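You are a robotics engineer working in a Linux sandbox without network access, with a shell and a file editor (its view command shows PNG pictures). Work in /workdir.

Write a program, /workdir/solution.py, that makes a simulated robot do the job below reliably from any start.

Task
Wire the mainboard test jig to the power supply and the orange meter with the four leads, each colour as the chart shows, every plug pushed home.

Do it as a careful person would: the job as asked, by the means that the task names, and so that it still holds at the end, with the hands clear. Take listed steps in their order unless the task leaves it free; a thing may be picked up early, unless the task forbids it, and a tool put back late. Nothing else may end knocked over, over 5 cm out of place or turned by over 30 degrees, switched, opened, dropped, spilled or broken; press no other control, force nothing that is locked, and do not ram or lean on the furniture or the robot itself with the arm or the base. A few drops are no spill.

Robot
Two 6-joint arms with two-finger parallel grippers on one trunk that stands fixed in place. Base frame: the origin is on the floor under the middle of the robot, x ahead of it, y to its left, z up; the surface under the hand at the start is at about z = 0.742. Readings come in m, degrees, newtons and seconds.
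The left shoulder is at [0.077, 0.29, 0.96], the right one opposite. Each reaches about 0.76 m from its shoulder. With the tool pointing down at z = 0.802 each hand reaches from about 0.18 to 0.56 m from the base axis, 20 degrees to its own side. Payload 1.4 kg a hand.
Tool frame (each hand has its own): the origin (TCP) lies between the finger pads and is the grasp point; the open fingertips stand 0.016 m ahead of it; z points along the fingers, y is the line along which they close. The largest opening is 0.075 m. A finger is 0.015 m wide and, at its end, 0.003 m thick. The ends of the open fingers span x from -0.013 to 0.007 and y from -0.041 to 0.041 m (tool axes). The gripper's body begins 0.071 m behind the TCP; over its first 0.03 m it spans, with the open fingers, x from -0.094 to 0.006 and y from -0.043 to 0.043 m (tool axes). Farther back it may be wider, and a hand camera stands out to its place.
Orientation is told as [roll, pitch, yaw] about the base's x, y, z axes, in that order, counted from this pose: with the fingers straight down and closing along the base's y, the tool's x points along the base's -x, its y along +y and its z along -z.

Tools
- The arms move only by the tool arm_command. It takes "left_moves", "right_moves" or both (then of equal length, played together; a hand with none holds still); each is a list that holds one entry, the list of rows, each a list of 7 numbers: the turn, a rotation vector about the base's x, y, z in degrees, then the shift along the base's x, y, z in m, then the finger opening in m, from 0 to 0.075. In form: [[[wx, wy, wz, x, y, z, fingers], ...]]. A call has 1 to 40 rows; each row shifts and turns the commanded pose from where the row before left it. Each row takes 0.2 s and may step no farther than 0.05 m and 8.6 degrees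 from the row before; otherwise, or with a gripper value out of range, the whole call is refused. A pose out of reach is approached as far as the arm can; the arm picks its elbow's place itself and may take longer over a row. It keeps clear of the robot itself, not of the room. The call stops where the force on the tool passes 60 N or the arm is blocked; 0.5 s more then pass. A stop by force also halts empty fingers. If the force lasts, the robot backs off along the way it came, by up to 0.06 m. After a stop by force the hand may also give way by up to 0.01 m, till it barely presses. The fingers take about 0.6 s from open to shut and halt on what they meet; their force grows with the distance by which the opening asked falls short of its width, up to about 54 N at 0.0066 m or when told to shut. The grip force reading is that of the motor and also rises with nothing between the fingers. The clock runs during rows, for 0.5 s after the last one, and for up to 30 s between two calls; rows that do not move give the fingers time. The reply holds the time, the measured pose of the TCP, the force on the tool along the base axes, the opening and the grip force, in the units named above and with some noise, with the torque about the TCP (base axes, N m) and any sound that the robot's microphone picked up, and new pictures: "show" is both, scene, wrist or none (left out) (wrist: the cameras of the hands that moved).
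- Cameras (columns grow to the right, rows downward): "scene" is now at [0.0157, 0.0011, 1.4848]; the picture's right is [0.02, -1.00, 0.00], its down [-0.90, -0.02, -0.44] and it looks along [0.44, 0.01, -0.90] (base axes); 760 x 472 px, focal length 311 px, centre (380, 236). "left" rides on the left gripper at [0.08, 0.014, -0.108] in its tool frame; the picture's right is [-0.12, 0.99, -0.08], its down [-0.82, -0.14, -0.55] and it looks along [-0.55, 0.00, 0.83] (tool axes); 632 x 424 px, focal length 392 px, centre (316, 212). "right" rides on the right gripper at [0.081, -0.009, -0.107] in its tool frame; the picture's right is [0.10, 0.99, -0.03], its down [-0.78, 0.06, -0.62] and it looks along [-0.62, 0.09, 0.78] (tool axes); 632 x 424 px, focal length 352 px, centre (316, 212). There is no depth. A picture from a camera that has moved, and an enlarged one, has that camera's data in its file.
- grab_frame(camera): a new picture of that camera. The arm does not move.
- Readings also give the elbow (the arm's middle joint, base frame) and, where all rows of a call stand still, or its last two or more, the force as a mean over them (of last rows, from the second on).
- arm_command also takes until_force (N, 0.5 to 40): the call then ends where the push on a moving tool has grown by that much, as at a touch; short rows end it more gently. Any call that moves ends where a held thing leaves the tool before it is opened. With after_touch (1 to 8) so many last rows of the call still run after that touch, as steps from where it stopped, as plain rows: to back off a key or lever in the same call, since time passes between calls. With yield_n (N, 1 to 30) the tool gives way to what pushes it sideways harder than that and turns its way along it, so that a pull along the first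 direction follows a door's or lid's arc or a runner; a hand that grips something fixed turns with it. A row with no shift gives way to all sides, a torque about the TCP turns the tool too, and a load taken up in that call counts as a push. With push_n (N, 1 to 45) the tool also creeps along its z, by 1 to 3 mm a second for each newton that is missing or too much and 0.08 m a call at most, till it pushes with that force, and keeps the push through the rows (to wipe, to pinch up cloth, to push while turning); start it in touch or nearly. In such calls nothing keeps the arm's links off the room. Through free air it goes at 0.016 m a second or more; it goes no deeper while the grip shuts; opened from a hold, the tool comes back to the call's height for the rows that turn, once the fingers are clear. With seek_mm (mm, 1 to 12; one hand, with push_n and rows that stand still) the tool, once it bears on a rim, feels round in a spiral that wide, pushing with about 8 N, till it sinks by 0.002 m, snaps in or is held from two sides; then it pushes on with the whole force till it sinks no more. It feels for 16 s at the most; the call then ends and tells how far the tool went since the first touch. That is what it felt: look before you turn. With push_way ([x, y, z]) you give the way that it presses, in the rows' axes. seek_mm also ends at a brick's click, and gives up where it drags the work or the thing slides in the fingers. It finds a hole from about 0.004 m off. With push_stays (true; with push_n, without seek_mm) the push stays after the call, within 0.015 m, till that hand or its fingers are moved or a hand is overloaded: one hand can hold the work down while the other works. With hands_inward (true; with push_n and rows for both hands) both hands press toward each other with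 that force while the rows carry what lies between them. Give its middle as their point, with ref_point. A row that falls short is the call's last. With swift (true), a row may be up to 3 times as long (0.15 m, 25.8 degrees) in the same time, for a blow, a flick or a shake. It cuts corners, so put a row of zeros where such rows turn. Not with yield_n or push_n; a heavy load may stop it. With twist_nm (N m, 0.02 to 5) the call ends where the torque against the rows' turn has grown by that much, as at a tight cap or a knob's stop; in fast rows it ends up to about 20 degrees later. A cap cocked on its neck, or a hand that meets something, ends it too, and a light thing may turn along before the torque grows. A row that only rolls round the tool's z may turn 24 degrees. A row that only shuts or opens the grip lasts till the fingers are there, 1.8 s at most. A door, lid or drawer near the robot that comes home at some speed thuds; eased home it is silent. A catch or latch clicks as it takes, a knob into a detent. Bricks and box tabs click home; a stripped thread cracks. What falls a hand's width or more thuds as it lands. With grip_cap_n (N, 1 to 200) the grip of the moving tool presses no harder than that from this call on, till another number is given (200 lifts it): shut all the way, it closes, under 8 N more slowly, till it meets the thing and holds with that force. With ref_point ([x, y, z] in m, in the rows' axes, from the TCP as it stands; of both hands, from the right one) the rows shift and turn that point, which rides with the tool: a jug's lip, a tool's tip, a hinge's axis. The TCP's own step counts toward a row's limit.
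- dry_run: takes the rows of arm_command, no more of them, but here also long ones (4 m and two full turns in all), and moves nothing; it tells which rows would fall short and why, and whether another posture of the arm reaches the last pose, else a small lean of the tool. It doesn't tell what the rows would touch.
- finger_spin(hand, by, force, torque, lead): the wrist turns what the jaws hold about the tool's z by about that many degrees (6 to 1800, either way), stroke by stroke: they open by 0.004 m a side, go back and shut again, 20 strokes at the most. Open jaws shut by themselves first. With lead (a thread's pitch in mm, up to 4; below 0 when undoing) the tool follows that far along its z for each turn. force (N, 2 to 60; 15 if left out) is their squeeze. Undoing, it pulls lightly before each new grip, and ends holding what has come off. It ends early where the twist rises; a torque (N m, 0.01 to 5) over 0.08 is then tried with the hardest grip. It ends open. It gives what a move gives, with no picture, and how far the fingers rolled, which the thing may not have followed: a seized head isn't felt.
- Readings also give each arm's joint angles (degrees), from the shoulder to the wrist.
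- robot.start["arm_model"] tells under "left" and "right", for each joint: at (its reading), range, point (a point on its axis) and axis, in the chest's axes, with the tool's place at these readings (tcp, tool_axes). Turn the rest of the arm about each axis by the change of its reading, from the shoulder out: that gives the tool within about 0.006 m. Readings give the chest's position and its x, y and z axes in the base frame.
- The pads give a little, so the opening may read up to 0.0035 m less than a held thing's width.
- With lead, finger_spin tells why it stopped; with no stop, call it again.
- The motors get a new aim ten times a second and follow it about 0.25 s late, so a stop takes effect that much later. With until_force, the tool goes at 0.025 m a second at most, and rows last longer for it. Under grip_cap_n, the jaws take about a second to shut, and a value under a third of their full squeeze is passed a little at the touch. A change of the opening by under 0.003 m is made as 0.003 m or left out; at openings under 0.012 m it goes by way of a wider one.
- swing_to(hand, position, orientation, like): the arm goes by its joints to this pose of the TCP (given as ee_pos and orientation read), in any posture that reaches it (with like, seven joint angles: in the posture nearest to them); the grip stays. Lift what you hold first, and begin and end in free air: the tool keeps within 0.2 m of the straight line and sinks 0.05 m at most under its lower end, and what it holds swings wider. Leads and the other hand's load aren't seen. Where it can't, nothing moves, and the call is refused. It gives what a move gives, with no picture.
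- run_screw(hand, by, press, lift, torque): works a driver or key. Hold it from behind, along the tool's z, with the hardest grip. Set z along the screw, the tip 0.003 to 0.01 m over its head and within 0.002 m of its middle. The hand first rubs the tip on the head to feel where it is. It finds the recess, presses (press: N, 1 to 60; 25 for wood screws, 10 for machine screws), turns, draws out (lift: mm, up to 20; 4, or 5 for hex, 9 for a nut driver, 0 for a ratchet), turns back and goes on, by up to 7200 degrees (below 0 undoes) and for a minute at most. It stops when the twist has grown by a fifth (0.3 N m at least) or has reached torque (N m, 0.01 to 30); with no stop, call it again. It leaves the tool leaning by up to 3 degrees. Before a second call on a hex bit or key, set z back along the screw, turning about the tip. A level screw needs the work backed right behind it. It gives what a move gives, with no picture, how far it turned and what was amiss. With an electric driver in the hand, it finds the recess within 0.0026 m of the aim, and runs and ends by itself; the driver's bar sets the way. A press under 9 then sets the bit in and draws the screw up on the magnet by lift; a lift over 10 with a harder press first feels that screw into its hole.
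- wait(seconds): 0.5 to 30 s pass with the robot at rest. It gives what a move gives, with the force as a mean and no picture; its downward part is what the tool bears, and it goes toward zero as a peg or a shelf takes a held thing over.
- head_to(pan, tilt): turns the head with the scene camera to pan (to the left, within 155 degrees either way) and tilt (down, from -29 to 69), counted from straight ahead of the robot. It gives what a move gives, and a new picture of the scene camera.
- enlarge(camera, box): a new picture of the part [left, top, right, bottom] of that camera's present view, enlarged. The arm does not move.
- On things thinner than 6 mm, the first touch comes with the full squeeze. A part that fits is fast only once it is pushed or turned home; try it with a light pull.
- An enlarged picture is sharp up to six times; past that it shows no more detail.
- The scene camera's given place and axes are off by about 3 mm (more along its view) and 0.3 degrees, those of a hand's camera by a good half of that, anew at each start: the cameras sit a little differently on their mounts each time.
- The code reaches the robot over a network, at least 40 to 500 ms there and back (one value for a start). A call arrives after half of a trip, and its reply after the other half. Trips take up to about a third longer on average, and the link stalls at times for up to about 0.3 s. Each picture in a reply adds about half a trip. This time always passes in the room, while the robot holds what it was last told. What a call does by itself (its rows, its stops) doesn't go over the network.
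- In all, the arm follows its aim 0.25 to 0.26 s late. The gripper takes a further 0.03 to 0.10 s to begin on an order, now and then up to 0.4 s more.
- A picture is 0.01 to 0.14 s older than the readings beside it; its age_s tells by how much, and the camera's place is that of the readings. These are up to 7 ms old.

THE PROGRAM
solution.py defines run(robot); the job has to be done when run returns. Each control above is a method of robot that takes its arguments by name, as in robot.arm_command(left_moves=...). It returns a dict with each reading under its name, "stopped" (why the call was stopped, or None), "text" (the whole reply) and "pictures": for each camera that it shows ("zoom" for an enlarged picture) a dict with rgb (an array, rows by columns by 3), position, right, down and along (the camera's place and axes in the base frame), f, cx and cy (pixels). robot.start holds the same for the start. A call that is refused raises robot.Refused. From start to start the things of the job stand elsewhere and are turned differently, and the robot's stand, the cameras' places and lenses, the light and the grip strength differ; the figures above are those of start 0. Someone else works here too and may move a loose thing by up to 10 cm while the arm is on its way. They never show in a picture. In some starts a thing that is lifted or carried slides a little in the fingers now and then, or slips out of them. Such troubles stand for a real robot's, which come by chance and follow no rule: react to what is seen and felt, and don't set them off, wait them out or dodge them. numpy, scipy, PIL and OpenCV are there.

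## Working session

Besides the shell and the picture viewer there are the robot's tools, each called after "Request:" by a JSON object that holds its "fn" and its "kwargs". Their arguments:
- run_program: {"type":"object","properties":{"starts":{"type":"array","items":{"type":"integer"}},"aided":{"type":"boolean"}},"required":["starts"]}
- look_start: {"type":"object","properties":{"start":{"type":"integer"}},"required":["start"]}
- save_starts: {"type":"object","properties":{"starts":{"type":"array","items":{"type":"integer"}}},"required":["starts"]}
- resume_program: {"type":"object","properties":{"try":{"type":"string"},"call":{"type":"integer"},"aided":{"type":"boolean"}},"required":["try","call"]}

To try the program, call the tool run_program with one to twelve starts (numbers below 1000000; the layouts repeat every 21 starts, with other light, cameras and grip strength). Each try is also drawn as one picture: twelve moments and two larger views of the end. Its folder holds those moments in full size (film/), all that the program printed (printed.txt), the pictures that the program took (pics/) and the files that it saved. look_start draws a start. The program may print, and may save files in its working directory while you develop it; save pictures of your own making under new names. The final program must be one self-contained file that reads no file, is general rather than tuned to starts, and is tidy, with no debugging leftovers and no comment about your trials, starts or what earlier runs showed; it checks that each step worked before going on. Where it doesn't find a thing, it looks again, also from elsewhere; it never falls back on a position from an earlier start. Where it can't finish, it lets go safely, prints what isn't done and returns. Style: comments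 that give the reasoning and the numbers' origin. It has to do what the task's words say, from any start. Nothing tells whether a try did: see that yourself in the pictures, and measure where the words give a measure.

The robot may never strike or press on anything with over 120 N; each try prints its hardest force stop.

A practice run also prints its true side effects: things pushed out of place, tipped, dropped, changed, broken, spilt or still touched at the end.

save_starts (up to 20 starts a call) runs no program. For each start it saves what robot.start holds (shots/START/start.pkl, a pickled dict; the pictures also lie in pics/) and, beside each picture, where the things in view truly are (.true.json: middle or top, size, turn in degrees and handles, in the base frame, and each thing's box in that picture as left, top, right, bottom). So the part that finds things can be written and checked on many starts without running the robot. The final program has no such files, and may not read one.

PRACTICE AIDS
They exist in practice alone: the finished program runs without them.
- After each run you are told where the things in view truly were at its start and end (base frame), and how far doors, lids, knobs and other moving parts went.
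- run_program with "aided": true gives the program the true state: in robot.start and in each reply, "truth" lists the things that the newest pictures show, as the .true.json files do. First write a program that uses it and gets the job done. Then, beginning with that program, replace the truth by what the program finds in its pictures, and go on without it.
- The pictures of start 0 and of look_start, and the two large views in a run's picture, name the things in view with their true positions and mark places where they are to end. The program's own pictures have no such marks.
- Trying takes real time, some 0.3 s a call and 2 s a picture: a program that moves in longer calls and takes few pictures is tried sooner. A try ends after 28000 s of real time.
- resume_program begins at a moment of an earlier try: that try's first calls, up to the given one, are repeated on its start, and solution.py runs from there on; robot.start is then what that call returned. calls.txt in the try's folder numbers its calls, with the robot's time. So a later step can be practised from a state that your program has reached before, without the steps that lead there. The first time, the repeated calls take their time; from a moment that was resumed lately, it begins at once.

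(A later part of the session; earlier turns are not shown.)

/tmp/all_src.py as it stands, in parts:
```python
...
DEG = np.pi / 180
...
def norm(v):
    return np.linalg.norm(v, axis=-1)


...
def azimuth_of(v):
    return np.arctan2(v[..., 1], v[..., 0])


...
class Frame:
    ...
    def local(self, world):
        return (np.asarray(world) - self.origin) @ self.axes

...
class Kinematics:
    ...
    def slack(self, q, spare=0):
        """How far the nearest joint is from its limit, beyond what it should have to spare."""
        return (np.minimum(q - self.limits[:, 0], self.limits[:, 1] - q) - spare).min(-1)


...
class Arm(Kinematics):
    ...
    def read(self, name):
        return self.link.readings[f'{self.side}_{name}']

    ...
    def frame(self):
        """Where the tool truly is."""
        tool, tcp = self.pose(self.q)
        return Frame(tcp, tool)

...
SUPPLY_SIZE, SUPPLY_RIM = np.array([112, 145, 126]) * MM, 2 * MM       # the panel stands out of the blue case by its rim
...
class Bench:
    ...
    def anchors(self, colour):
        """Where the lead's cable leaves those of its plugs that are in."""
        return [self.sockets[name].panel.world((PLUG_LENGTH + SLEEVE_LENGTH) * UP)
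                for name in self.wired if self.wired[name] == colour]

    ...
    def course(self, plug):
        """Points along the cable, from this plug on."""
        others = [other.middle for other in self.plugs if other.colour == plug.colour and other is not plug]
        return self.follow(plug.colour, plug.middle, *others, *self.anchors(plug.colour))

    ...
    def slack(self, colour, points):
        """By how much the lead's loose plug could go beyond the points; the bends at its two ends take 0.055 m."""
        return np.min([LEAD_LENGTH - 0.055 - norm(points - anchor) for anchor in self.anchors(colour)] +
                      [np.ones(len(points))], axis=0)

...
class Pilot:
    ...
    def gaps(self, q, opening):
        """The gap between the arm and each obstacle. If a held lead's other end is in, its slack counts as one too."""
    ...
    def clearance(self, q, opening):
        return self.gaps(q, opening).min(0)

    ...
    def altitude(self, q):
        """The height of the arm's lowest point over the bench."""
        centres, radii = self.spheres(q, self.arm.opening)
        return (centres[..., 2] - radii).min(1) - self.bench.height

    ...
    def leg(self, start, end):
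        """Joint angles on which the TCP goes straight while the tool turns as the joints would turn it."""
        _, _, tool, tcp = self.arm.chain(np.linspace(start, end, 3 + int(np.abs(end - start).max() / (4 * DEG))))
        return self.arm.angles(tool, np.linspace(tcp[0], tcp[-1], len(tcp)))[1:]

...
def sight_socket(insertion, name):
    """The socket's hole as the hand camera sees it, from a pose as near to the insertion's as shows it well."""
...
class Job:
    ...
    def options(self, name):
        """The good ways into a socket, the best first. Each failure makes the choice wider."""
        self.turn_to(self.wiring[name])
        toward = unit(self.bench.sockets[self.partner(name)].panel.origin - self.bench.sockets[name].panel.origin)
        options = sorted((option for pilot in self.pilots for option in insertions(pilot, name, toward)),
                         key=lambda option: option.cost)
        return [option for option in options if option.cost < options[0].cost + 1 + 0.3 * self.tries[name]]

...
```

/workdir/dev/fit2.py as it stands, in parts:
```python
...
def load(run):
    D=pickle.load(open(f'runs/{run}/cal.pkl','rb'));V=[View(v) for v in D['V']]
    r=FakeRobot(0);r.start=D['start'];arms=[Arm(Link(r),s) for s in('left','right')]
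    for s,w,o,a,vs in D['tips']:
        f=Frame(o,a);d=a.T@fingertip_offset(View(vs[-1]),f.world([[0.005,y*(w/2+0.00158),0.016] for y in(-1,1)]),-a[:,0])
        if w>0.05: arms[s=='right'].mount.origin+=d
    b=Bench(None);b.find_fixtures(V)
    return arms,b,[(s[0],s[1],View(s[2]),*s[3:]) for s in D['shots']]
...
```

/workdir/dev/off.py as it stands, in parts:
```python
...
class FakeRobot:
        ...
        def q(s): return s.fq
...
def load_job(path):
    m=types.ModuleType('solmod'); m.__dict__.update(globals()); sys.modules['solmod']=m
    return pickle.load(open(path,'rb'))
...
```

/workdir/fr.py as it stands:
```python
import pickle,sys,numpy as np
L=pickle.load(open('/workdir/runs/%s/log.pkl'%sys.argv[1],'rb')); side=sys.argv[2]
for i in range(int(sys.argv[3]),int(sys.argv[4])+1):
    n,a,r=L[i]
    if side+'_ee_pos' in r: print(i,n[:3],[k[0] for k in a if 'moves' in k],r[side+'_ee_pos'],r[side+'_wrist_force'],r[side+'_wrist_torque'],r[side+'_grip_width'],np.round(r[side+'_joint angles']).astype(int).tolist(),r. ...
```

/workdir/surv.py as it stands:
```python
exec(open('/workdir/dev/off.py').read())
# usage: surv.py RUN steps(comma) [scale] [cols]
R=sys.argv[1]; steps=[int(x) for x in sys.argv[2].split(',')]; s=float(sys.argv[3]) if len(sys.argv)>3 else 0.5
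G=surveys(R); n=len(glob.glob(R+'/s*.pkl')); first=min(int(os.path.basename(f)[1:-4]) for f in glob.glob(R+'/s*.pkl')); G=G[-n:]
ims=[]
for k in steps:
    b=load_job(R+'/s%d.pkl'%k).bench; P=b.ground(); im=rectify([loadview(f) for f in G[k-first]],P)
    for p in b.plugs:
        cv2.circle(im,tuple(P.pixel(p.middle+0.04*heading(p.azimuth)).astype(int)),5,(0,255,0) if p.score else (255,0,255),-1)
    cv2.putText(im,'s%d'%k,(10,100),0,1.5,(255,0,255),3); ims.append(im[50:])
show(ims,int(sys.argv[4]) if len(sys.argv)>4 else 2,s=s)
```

```bash
cd /workdir && python3 fr.py 065_start110 right 368 384 | cut -c1-200; python3 - <<'EOF'
import pickle,numpy as np
L=pickle.load(open('/workdir/runs/065_start110/log.pkl','rb'))
for i in (374,375,376):
    print(np.round(L[i][1]['right_moves'][0],4)); print(L[i][2]['text'][:300])
EOF
python3 - <<'EOF'
exec(open('/workdir/dev/off.py').read())
R='/workdir/runs/065_start92'
L=pickle.load(open(R+'/log.pkl','rb'))
j=load_job(R+'/s3.pkl'); b=j.bench; a=j.pilots[0].arm
print(a.mount.origin, np.degrees(a.limits))
for c in (287,288):
    j.link.readings=L[c][2]
    cam=a.frame()@a.mount
    print(c,np.degrees(a.q).round(),(b.supply.local(cam.origin)*1e3).round(),b.scale*SUPPLY_SIZE, (a.frame().axes.T@b.supply.axes).round(2), b.frame.local(a.frame().origin))
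print(np.round(L[288][1]['left_moves'][0],4),L[288][2]['text'][:400])
for s in ('s2','s3','s4'):
    f=load_job(R+'/%s.pkl'%s).bench.supply; print(f.origin,azimuth_of(f.axes[:,0])/DEG)
EOF
```

```text
368 arm ['r'] [0.4916, 0.0351, 0.8129] [-5.9, -4.2, 14.4] [-0.03, -0.06, 0.06] 0.0101 [40, 42, 0, 114, -40, 97, 4]  
369 arm ['r'] [0.4907, 0.0353, 0.811] [-7.9, -5.2, 20.5] [-0.02, -0.02, 0.03] 0.0101 [40, 42, 0, 114, -41, 98, 4]  
370 arm ['r'] [0.4903, 0.0348, 0.8088] [-12.3, -8.9, 24.0] [0.08, -0.22, 0.14] 0.0101 [40, 42, 0, 115, -41, 97, 4]  
371 arm ['r'] [0.4898, 0.0348, 0.8077] [-12.0, -8.1, 25.2] [0.15, -0.29, 0.13] 0.0101 [40, 42, 0, 115, -41, 97, 4]  
372 arm ['r'] [0.4864, 0.0341, 0.8022] [-7.3, -5.6, 24.0] [0.12, -0.3, 0.13] 0.0101 [40, 43, 0, 115, -41, 97, 4]  
373 arm ['r'] [0.4877, 0.0346, 0.8024] [-13.7, -10.4, 31.1] [0.05, -0.32, 0.17] 0.0101 [40, 43, 0, 115, -42, 98, 4]  
374 arm ['r'] [0.4849, 0.0337, 0.7993] [-9.2, -8.2, 30.2] [0.15, -0.4, 0.18] 0.0102 [40, 43, 0, 116, -42, 97, 4]  
375 arm ['r'] [0.4935, 0.0356, 0.8152] [-19.7, -14.9, 20.3] [-0.13, 0.15, -0.01] 0.0102 [39, 43, 0, 116, -47, 94, 4]   the arm was blocked; the commanded pose is n
376 arm ['r'] [0.4931, 0.0379, 0.8185] [1.4, 0.4, -3.0] [0.37, -0.49, 0.11] 0.0103 [40, 42, 0, 114, -42, 98, 4]  
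377 arm ['r'] [0.4894, 0.0344, 0.8121] [0.7, 1.1, -1.7] [0.03, -0.09, 0.02] 0.0182 [40, 42, 0, 115, -40, 98, 5]  
378 arm ['r'] [0.4948, 0.0382, 0.8252] [0.5, -1.3, -1.9] [0.04, -0.03, 0.02] 0.0182 [40, 40, 0, 113, -37, 98, 5]  
379 arm ['r'] [0.4947, 0.039, 0.8253] [1.4, 0.8, 1.7] [-0.05, 0.01, 0.02] 0.0182 [40, 40, 0, 113, -38, 98, 5]  
380 arm ['r'] [0.4946, 0.0381, 0.823] [1.2, -0.1, 1.1] [0.0, 0.06, 0.01] 0.0182 [40, 41, 0, 113, -39, 98, 6]  
381 arm ['r'] [0.4948, 0.038, 0.8229] [-0.5, -1.2, 1.2] [-0.01, 0.05, 0.06] 0.0098 [40, 41, 0, 113, -39, 98, 6]  
382 arm ['r'] [0.4895, 0.0358, 0.8141] [1.9, 0.7, 3.3] [-0.02, 0.05, 0.03] 0.0098 [40, 41, 0, 114, -37, 97, 5]  
383 arm ['r'] [0.4922, 0.0361, 0.8091] [-0.9, 0.0, 4.5] [-0.1, 0.07, -0.02] 0.0098 [40, 42, 0, 114, -40, 98, 5]  
384 arm ['r'] [0.4924, 0.0366, 0.8049] [-0.3, -1.5, 5.4] [0.01, 0.04, 0.1] 0.0098 [40, 43, 0, 113, -40, 98, 5]  
[[-2.8396e+00  6.8160e-01 -2.7405e+00 -5.4000e-03 -6.6000e-03 -5.6000e-03
   0.0000e+00]
 [-2.9194e+00  4.3730e-01 -2.6449e+00 -5.5000e-03 -7.0000e-03 -4.7000e-03
   0.0000e+00]
 [ 2.5953e+00  1.8879e+00  4.3042e+00 -2.5000e-03  3.0000e-03 -1.3000e-03
   0.0000e+00]
 [ 2.6313e+00  1.9051e+00  4.3195e+00 -2.7000e-03  3.0000e-03 -5.0000e-04
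   0.0000e+00]
 [ 2.6552e+00  1.9067e+00  4.3202e+00 -2.9000e-03  2.8000e-03  3.0000e-04
   0.0000e+00]
 [-2.2771e+00 -1.6341e+00 -3.7027e+00  2.5000e-03 -2.4000e-03 -3.0000e-04
   0.0000e+00]
 [-2.2608e+00 -1.6345e+00 -3.7038e+00  2.4000e-03 -2.5000e-03  3.0000e-04
   0.0000e+00]
 [ 0.0000e+00  0.0000e+00  0.0000e+00  0.0000e+00  0.0000e+00  0.0000e+00
   0.0000e+00]]
time: 691.4
left_ee_pos: [0.2761, 0.2999, 1.249]
left_orientation: [0.0, -60.0, 0.4]
left_wrist_force: [0.2, -0.5, -1.1]
left_wrist_torque: [0.0, -0.03, 0.02]
left_grip_width: 0.0181
left_grip_force: 0.1
left_joint angles: [0.5, -27.9, 0.0, 73.6, 74.3, 90.8, 0.5]
left_elbow: [-0.043, 0.301, 1.1928]

[[-3.4292e+00  8.5770e-01 -2.5922e+00 -6.8000e-03 -8.7000e-03 -8.7000e-03
   0.0000e+00]
 [-3.5285e+00  5.9440e-01 -2.4622e+00 -6.9000e-03 -9.1000e-03 -7.5000e-03
   0.0000e+00]
 [ 2.9514e+00  2.2555e+00  3.9126e+00 -3.0000e-03  3.1000e-03 -1.7000e-03
   0.0000e+00]
 [ 3.0198e+00  2.2604e+00  3.9208e+00 -3.2000e-03  3.2000e-03 -7.0000e-04
   0.0000e+00]
 [ 3.0692e+00  2.2416e+00  3.9178e+00 -3.3000e-03  3.2000e-03  4.0000e-04
   0.0000e+00]
 [-2.6334e+00 -1.9197e+00 -3.3576e+00  2.8000e-03 -2.8000e-03 -4.0000e-04
   0.0000e+00]
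 [-2.5991e+00 -1.9360e+00 -3.3610e+00  2.8000e-03 -2.8000e-03  4.0000e-04
   0.0000e+00]
 [ 0.0000e+00  0.0000e+00  0.0000e+00  0.0000e+00  0.0000e+00  0.0000e+00
   0.0000e+00]]
time: 693.2
left_ee_pos: [0.276, 0.2999, 1.2491]
left_orientation: [0.0, -60.0, 0.4]
left_wrist_force: [-0.9, -0.6, -0.3]
left_wrist_torque: [-0.02, 0.01, -0.03]
left_grip_width: 0.0181
left_grip_force: 0.0
left_joint angles: [0.6, -27.9, 0.0, 73.6, 74.3, 90.9, 0.5]
left_elbow: [-0.043, 0.301, 1.192
[[-1.4210e+00 -2.2230e-01 -3.5345e+00  2.0000e-03  2.7000e-03  1.3800e-02
   0.0000e+00]
 [ 0.0000e+00  0.0000e+00  0.0000e+00  0.0000e+00  0.0000e+00  0.0000e+00
   0.0000e+00]]
time: 694.2
left_ee_pos: [0.276, 0.2998, 1.2491]
left_orientation: [0.0, -60.0, 0.4]
left_wrist_force: [-0.4, -0.4, -0.8]
left_wrist_torque: [-0.02, 0.02, 0.01]
left_grip_width: 0.0181
left_grip_force: 0.0
left_joint angles: [0.6, -27.9, 0.0, 73.6, 74.3, 90.8, 0.5]
left_elbow: [-0.043, 0.301, 1.1928
[ 0.0848  0.009  -0.112 ] [[-100.      100.    ]
 [ -87.9934  118.0066]
 [  18.      161.2254]
 [ -74.2497  101.7503]
 [ -88.       88.    ]
 [-118.      118.    ]]
287 [  6.   2. 137.  19.  46.  60.] [ 28. -21.  82.] [0.1104 0.1429 0.1242] [[-0.59  0.24 -0.77]
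 [ 0.38  0.93  0.  ]
 [ 0.71 -0.29 -0.64]] [-0.1031 -0.0701  0.0752]
288 [  5.   5. 137.  14.  43.  56.] [ 23. -23.  75.] [0.1104 0.1429 0.1242] [[-0.64  0.21 -0.74]
 [ 0.32  0.95 -0.01]
 [ 0.7  -0.24 -0.67]] [-0.1065 -0.065   0.0622]
[[-0.0061  0.1676  0.2899 -0.0004  0.0004 -0.0186  0.026 ]
 [ 0.      0.      0.      0.      0.      0.      0.026 ]] time: 618.4
left_ee_pos: [0.33, 0.2382, 0.8123]
left_orientation: [-1.0, -47.8, -60.1]
left_wrist_force: [-0.4, -0.2, 1.1]
left_wrist_torque: [0.0, 0.02, 0.09]
left_grip_width: 0.0256
left_grip_force: 0.0
left_joint angles: [-5.2, 4.7, 0.0, 151.0, 0.7, 47.1, -56.4]
left_elbow: [0.1022, 0.304, 1.2229]
right_ee_pos: [0.2779, -0.299, 1.2503]
right_orientation: [0.3, -60.6, -0.6]
right_wrist_force: [0
[0.268  0.3982 0.7548] -42.47703352777577
[0.2682 0.3984 0.7548] -42.51859090956944
[0.2661 0.3998 0.7548] -44.45700850222372
```

```bash
cd /workdir && python3 surv.py runs/065_start110 3,4,5,6,7,13,14,15 0.9 2
```

```text
(no output)
```

View /workdir/view/a.png

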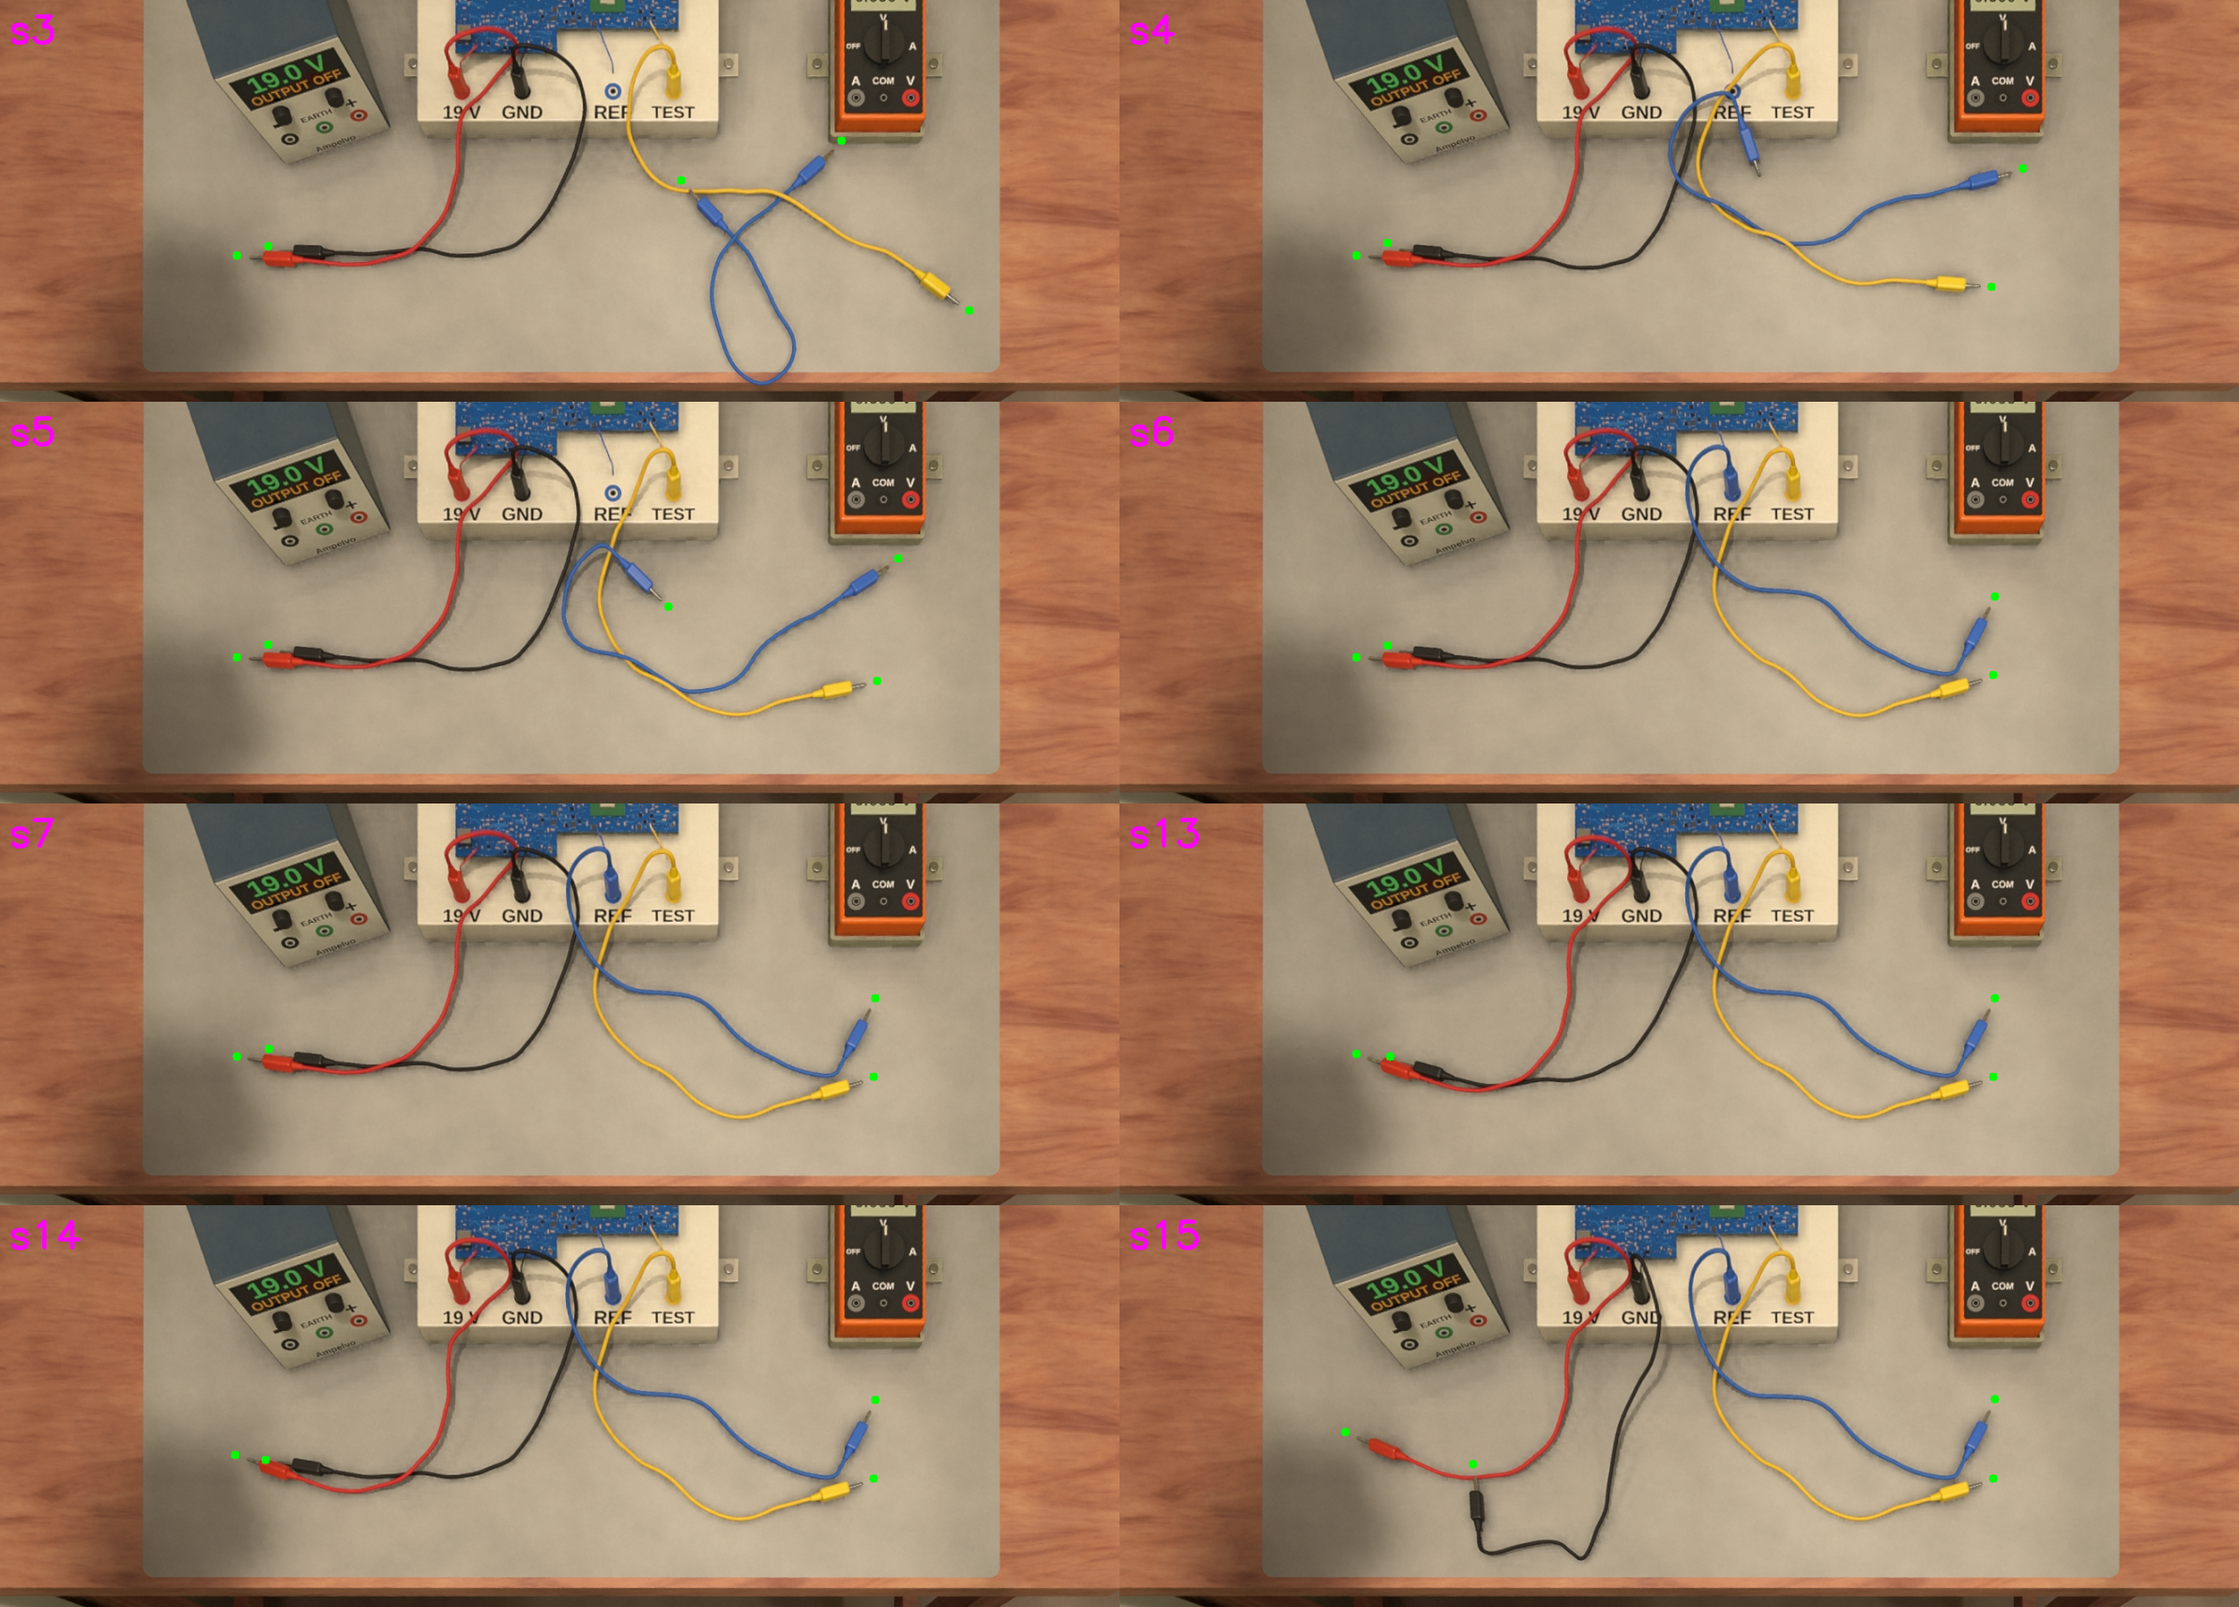

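```bash
cd /workdir && cp -r src old/src_065 && cat > t29.py <<'EOF'
exec(open('dev/off.py').read())
import re
V=[[],[]]
for R in sorted(glob.glob('runs/06[35]_start*'))+sorted(glob.glob('runs/053_start*')):
    for f in sorted(glob.glob(R+'/s*.pkl'),key=lambda f:int(re.findall(r's(\d+).pkl',f)[0])):
        j=load_job(f); b=j.bench
        for p in b.plugs:
            if p.score and np.random.rand()>0.15: continue
            c=b.course(p); l=norm(np.diff(c,axis=0)).sum(); n=len(b.anchors(p.colour))
            if p.score: V[n].append(l)
            else: print(f,p.colour,n,round(l,3),b.frame.local(p.middle)[:2].round(2))
for v in V: print(len(v),np.percentile(v,[0,5,25,50,75,95,100]).round(3))
EOF
time python3 t29.py
```

```text
runs/063_start87/s14.pkl yellow 1 0.254 [0.22 0.03]
runs/063_start87/s15.pkl yellow 1 0.258 [0.22 0.03]
runs/063_start87/s23.pkl yellow 1 0.231 [ 0.22 -0.11]
runs/065_start108/s5.pkl black 1 0.439 [-0.32 -0.19]
runs/065_start112/s5.pkl black 1 0.436 [-0.29 -0.19]
runs/065_start112/s6.pkl black 1 0.435 [-0.29 -0.19]
runs/065_start92/s9.pkl black 1 0.3 [-0.07 -0.25]
runs/065_start92/s10.pkl black 1 0.3 [-0.07 -0.25]
runs/065_start92/s11.pkl black 1 0.299 [-0.07 -0.25]
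runs/065_start92/s12.pkl black 1 0.298 [-0.07 -0.25]
runs/065_start92/s13.pkl black 1 0.342 [-0.19 -0.18]
runs/065_start92/s14.pkl black 1 0.319 [-0.15 -0.2 ]
runs/065_start92/s15.pkl black 1 0.34 [-0.05 -0.26]
runs/065_start92/s16.pkl black 1 0.322 [-0.06 -0.25]
runs/065_start92/s17.pkl black 1 0.322 [-0.06 -0.26]
runs/065_start92/s18.pkl black 1 0.325 [-0.05 -0.26]
runs/065_start92/s19.pkl black 1 0.33 [-0.06 -0.26]
runs/065_start92/s20.pkl black 1 0.33 [-0.06 -0.26]
runs/065_start92/s21.pkl black 1 0.33 [-0.06 -0.26]
runs/065_start92/s22.pkl black 1 0.33 [-0.06 -0.26]
runs/065_start92/s23.pkl black 1 0.325 [-0.06 -0.26]
runs/065_start92/s24.pkl black 1 0.322 [-0.06 -0.25]
runs/065_start92/s25.pkl black 1 0.329 [-0.05 -0.26]
runs/065_start92/s26.pkl black 1 0.34 [-0.   -0.26]
runs/065_start92/s27.pkl black 1 0.335 [-0.03 -0.27]
runs/065_start92/s28.pkl black 1 0.332 [-0.04 -0.27]
runs/065_start92/s29.pkl black 1 0.334 [-0.04 -0.27]
runs/065_start92/s30.pkl black 1 0.329 [-0.01 -0.26]
runs/053_start68/s5.pkl black 1 0.418 [-0.26 -0.17]
125 [0.12  0.452 0.457 0.459 0.461 0.464 0.473]
144 [0.257 0.267 0.378 0.411 0.425 0.436 0.495]
real	1m37.216s
user	1m25.027s
sys	0m5.817s
```

```bash
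cd /workdir && cat > t30.py <<'EOF'
exec(open('dev/off.py').read())
R='runs/065_start92'
L=pickle.load(open(R+'/log.pkl','rb'))
j=load_job(R+'/s1.pkl'); b=j.bench
j.link.readings=[r for n,a,r in L[:177] if 'left_ee_pos' in r][-1]
ins=[o for o in j.options('jig 19 V') if o.pilot.arm.side=='left' and abs(o.hold.axes[0,0]+0.64)<0.02][0]
p=ins.pilot; p.hold=ins.hold; p.arm.opening=0
for i in range(190,200):
    r=L[i][2]
    if 'left_ee_pos' in r:
        j.link.readings=r; print(i,L[i][0],np.degrees(p.arm.q).round())
        if abs(p.arm.q[4]/DEG-80)<4 and abs(p.arm.q[2]/DEG-97)<5: break
class Done(Exception): pass
def move(path): raise Done
p.arm.move=move
go=p.go
def g(goal):
    ends=np.array([p.arm.q,goal]); print(np.degrees(goal).round(),p.clearance(ends,0),p.altitude(ends),p.arm.slack(ends)/DEG,end=' '); go(goal)
p.go=g
for k in range(12):
    t=time.time()
    try: sight_socket(ins,'jig 19 V')
    except Done: print('ok',round(time.time()-t,1))
    except Failed: print('FAIL',round(time.time()-t,1))
EOF
python3 t30.py
```

```text
190 arm_command [-48.  41. 103. -16.   3.   1.]
191 arm_command [-48.  32. 101.  -5.   3.   1.]
192 arm_command [ 50. -41.  77.  56.  68.   6.]
193 arm_command [ 55. -39.  74.  57.  73.   7.]
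194 head_to [ 55. -39.  74.  57.  73.   7.]
195 arm_command [ 26. -28.  70.  68.  77.  23.]
196 arm_command [ 26. -28.  70.  67.  77.  22.]
197 arm_command [  1. -24. 138.  31.  38.  40.]
198 arm_command [  0.  -8. 148.   4.  37.  40.]
199 arm_command [  0.  -1. 151.  -7.  37.  40.]
[-40.  41.  96.  65. -35.  54.] [0.0091 0.0161] [0.039  0.0161] [ 9.7923 37.0664] ok 0.6
[-40.  41.  96.  64. -34.  55.] [0.0091 0.0147] [0.039  0.0147] [ 9.7923 37.6832] ok 0.5
[-40.  41.  95.  65. -34.  55.] [0.0091 0.0165] [0.039  0.0169] [ 9.7923 36.5851] ok 0.5
[-40.  40.  95.  66. -34.  54.] [0.0091 0.0173] [0.039  0.0194] [ 9.7923 36.2038] ok 0.5
[-40.  40.  96.  65. -35.  55.] [0.0091 0.0171] [0.039  0.0184] [ 9.7923 36.4392] ok 0.5
[-40.  41.  96.  65. -35.  54.] [0.0091 0.015 ] [0.039 0.015] [ 9.7923 37.1836] ok 0.5
[-40.  41.  96.  64. -35.  55.] [0.0091 0.0141] [0.039  0.0141] [ 9.7923 37.5702] ok 0.5
[-40.  41.  95.  66. -35.  54.] [0.0091 0.0166] [0.039  0.0171] [ 9.7923 35.8472] ok 0.5
[-40.  41.  96.  63. -35.  54.] [0.0091 0.0123] [0.039  0.0123] [ 9.7923 38.7297] ok 0.5
[-40.  41.  96.  64. -34.  55.] [0.0091 0.0143] [0.039  0.0143] [ 9.7923 37.3387] ok 0.5
[-40.  41.  96.  64. -35.  55.] [0.0091 0.0147] [0.039  0.0147] [ 9.7923 37.3125] ok 0.5
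[-40.  41.  96.  64. -35.  55.] [0.0091 0.0138] [0.039  0.0138] [ 9.7923 38.1824] ok 0.5
```

```bash
cd /workdir && cat > t30.py <<'EOF'
exec(open('dev/off.py').read())
R='runs/065_start92'
L=pickle.load(open(R+'/log.pkl','rb'))
j=load_job(R+'/s1.pkl'); b=j.bench
j.link.readings=[r for n,a,r in L[:177] if 'left_ee_pos' in r][-1]
ins=[o for o in j.options('jig 19 V') if o.pilot.arm.side=='left' and abs(o.hold.axes[0,0]+0.64)<0.02][0]
p=ins.pilot; p.hold=ins.hold; p.arm.opening=0; arm=p.arm
j.link.readings=L[196][2]
goal=np.radians([25,-19,97,79,80,24]); ends=np.array([arm.q,goal])
print(np.degrees(arm.q),p.gaps(ends,0).T.round(3))
for c in (195,196): print(np.round(L[c][1]['left_moves'][0],3))
path=p.leg(arm.q,goal); print(np.degrees(path).round(),p.clearance(path,0))
def move(path): print('ok',len(path))
arm.move=move; p.go(goal)
EOF
python3 t30.py; sed -n 186,200p runs/065_start92/calls.txt; python3 fr.py 065_start92 left 192 198
```

```text
[ 25.7583 -28.3479  70.2565  67.4035  77.0212  22.3366] [[0.443 0.456 0.476 0.622 0.632 0.643 0.337 0.378 0.378 0.523 0.597 0.478 0.727 0.675 0.388 0.227 0.247 0.042 0.297 0.254 0.134 0.136 1.   ]
 [0.328 0.331 0.359 0.483 0.496 0.5   0.226 0.262 0.263 0.373 0.45  0.385 0.607 0.543 0.321 0.113 0.249 0.035 0.159 0.188 0.152 0.083 1.   ]]
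[[ 0.1    0.509 -3.343  0.002 -0.008 -0.003  0.   ]
 [ 0.112  0.481 -3.357  0.002 -0.008 -0.003  0.   ]
 [ 0.12   0.452 -3.369  0.002 -0.008 -0.003  0.   ]
 [ 0.126  0.424 -3.38   0.002 -0.008 -0.003  0.   ]
 [ 0.129  0.397 -3.39   0.002 -0.008 -0.003  0.   ]
 [ 0.129  0.37  -3.399  0.002 -0.008 -0.003  0.   ]
 [ 0.126  0.343 -3.406  0.002 -0.008 -0.003  0.   ]
 [ 0.121  0.318 -3.412  0.002 -0.008 -0.003  0.   ]
 [ 0.113  0.294 -3.417  0.002 -0.008 -0.003  0.   ]
 [ 0.104  0.272 -3.42   0.002 -0.008 -0.003  0.   ]
 [ 0.     0.     0.     0.     0.     0.     0.   ]]
[[0. 0. 0. 0. 0. 0. 0.]
 [0. 0. 0. 0. 0. 0. 0.]]
[[ 26. -28.  74.  70.  77.  23.]
 [ 26. -28.  77.  72.  78.  23.]
 [ 25. -27.  80.  74.  78.  23.]
 [ 25. -26.  84.  75.  79.  23.]
 [ 25. -25.  87.  77.  79.  23.]
 [ 25. -23.  91.  78.  79.  24.]
 [ 25. -21.  94.  78.  80.  24.]
 [ 25. -19.  97.  79.  80.  24.]] [ 0.0265  0.011  -0.0043 -0.0192 -0.0299 -0.0114  0.0164  0.0345]
186 411.2 s arm_command
187 412.4 s arm_command
188 413.8 s arm_command
189 415.0 s arm_command
190 416.5 s arm_command
191 418.1 s arm_command
192 427.5 s arm_command
193 428.7 s arm_command
194 430.3 s head_to
195 434.2 s arm_command
196 437.0 s arm_command
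197 442.3 s arm_command
198 445.5 s arm_command
199 446.8 s arm_command
200 448.0 s arm_command
192 arm ['l'] [0.2655, 0.3059, 1.3118] [0.0, -0.8, -1.9] [0.0, 0.01, 0.07] 0.0106 [-50, -40, 0, 91, 42, 22, -6]  
193 arm ['l'] [0.262, 0.3132, 1.3228] [1.1, -2.4, -0.3] [0.01, 0.07, 0.03] 0.0106 [-55, -39, 0, 88, 43, 17, -7]  
194 hea [] [0.262, 0.3132, 1.3228] [0.2, -1.2, -0.8] [0.0, 0.0, 0.02] 0.0106 [-55, -39, 0, 88, 43, 17, -7]  
195 arm ['l'] [0.2821, 0.2315, 1.2994] [0.4, 0.1, 1.0] [0.01, 0.0, 0.0] 0.0106 [-26, -28, 0, 84, 54, 13, -22]  
196 arm ['l'] [0.2821, 0.2315, 1.2994] [-0.2, -0.4, 1.7] [-0.01, 0.04, 0.02] 0.0106 [-26, -28, 0, 84, 54, 13, -22]  
197 arm ['l'] [0.306, 0.2239, 0.8984] [-2.1, -0.4, -0.5] [-0.03, 0.03, -0.02] 0.0106 [-1, -24, 0, 152, 17, 52, -40]  
198 arm ['l'] [0.3091, 0.2222, 0.8271] [0.2, 0.9, 1.4] [0.0, 0.03, 0.03] 0.0106 [0, -8, 0, 162, -10, 53, -40]  Traceback (most recent call last):
  File "/workdir/t30.py", line 14, in <module>
    arm.move=move; p.go(goal)
                   ~~~~^^^^^^
  File "/tmp/all_src.py", line 986, in go
    raise Failed(f'no free way was found for the {arm.side} arm')
Failed: no free way was found for the left arm
```

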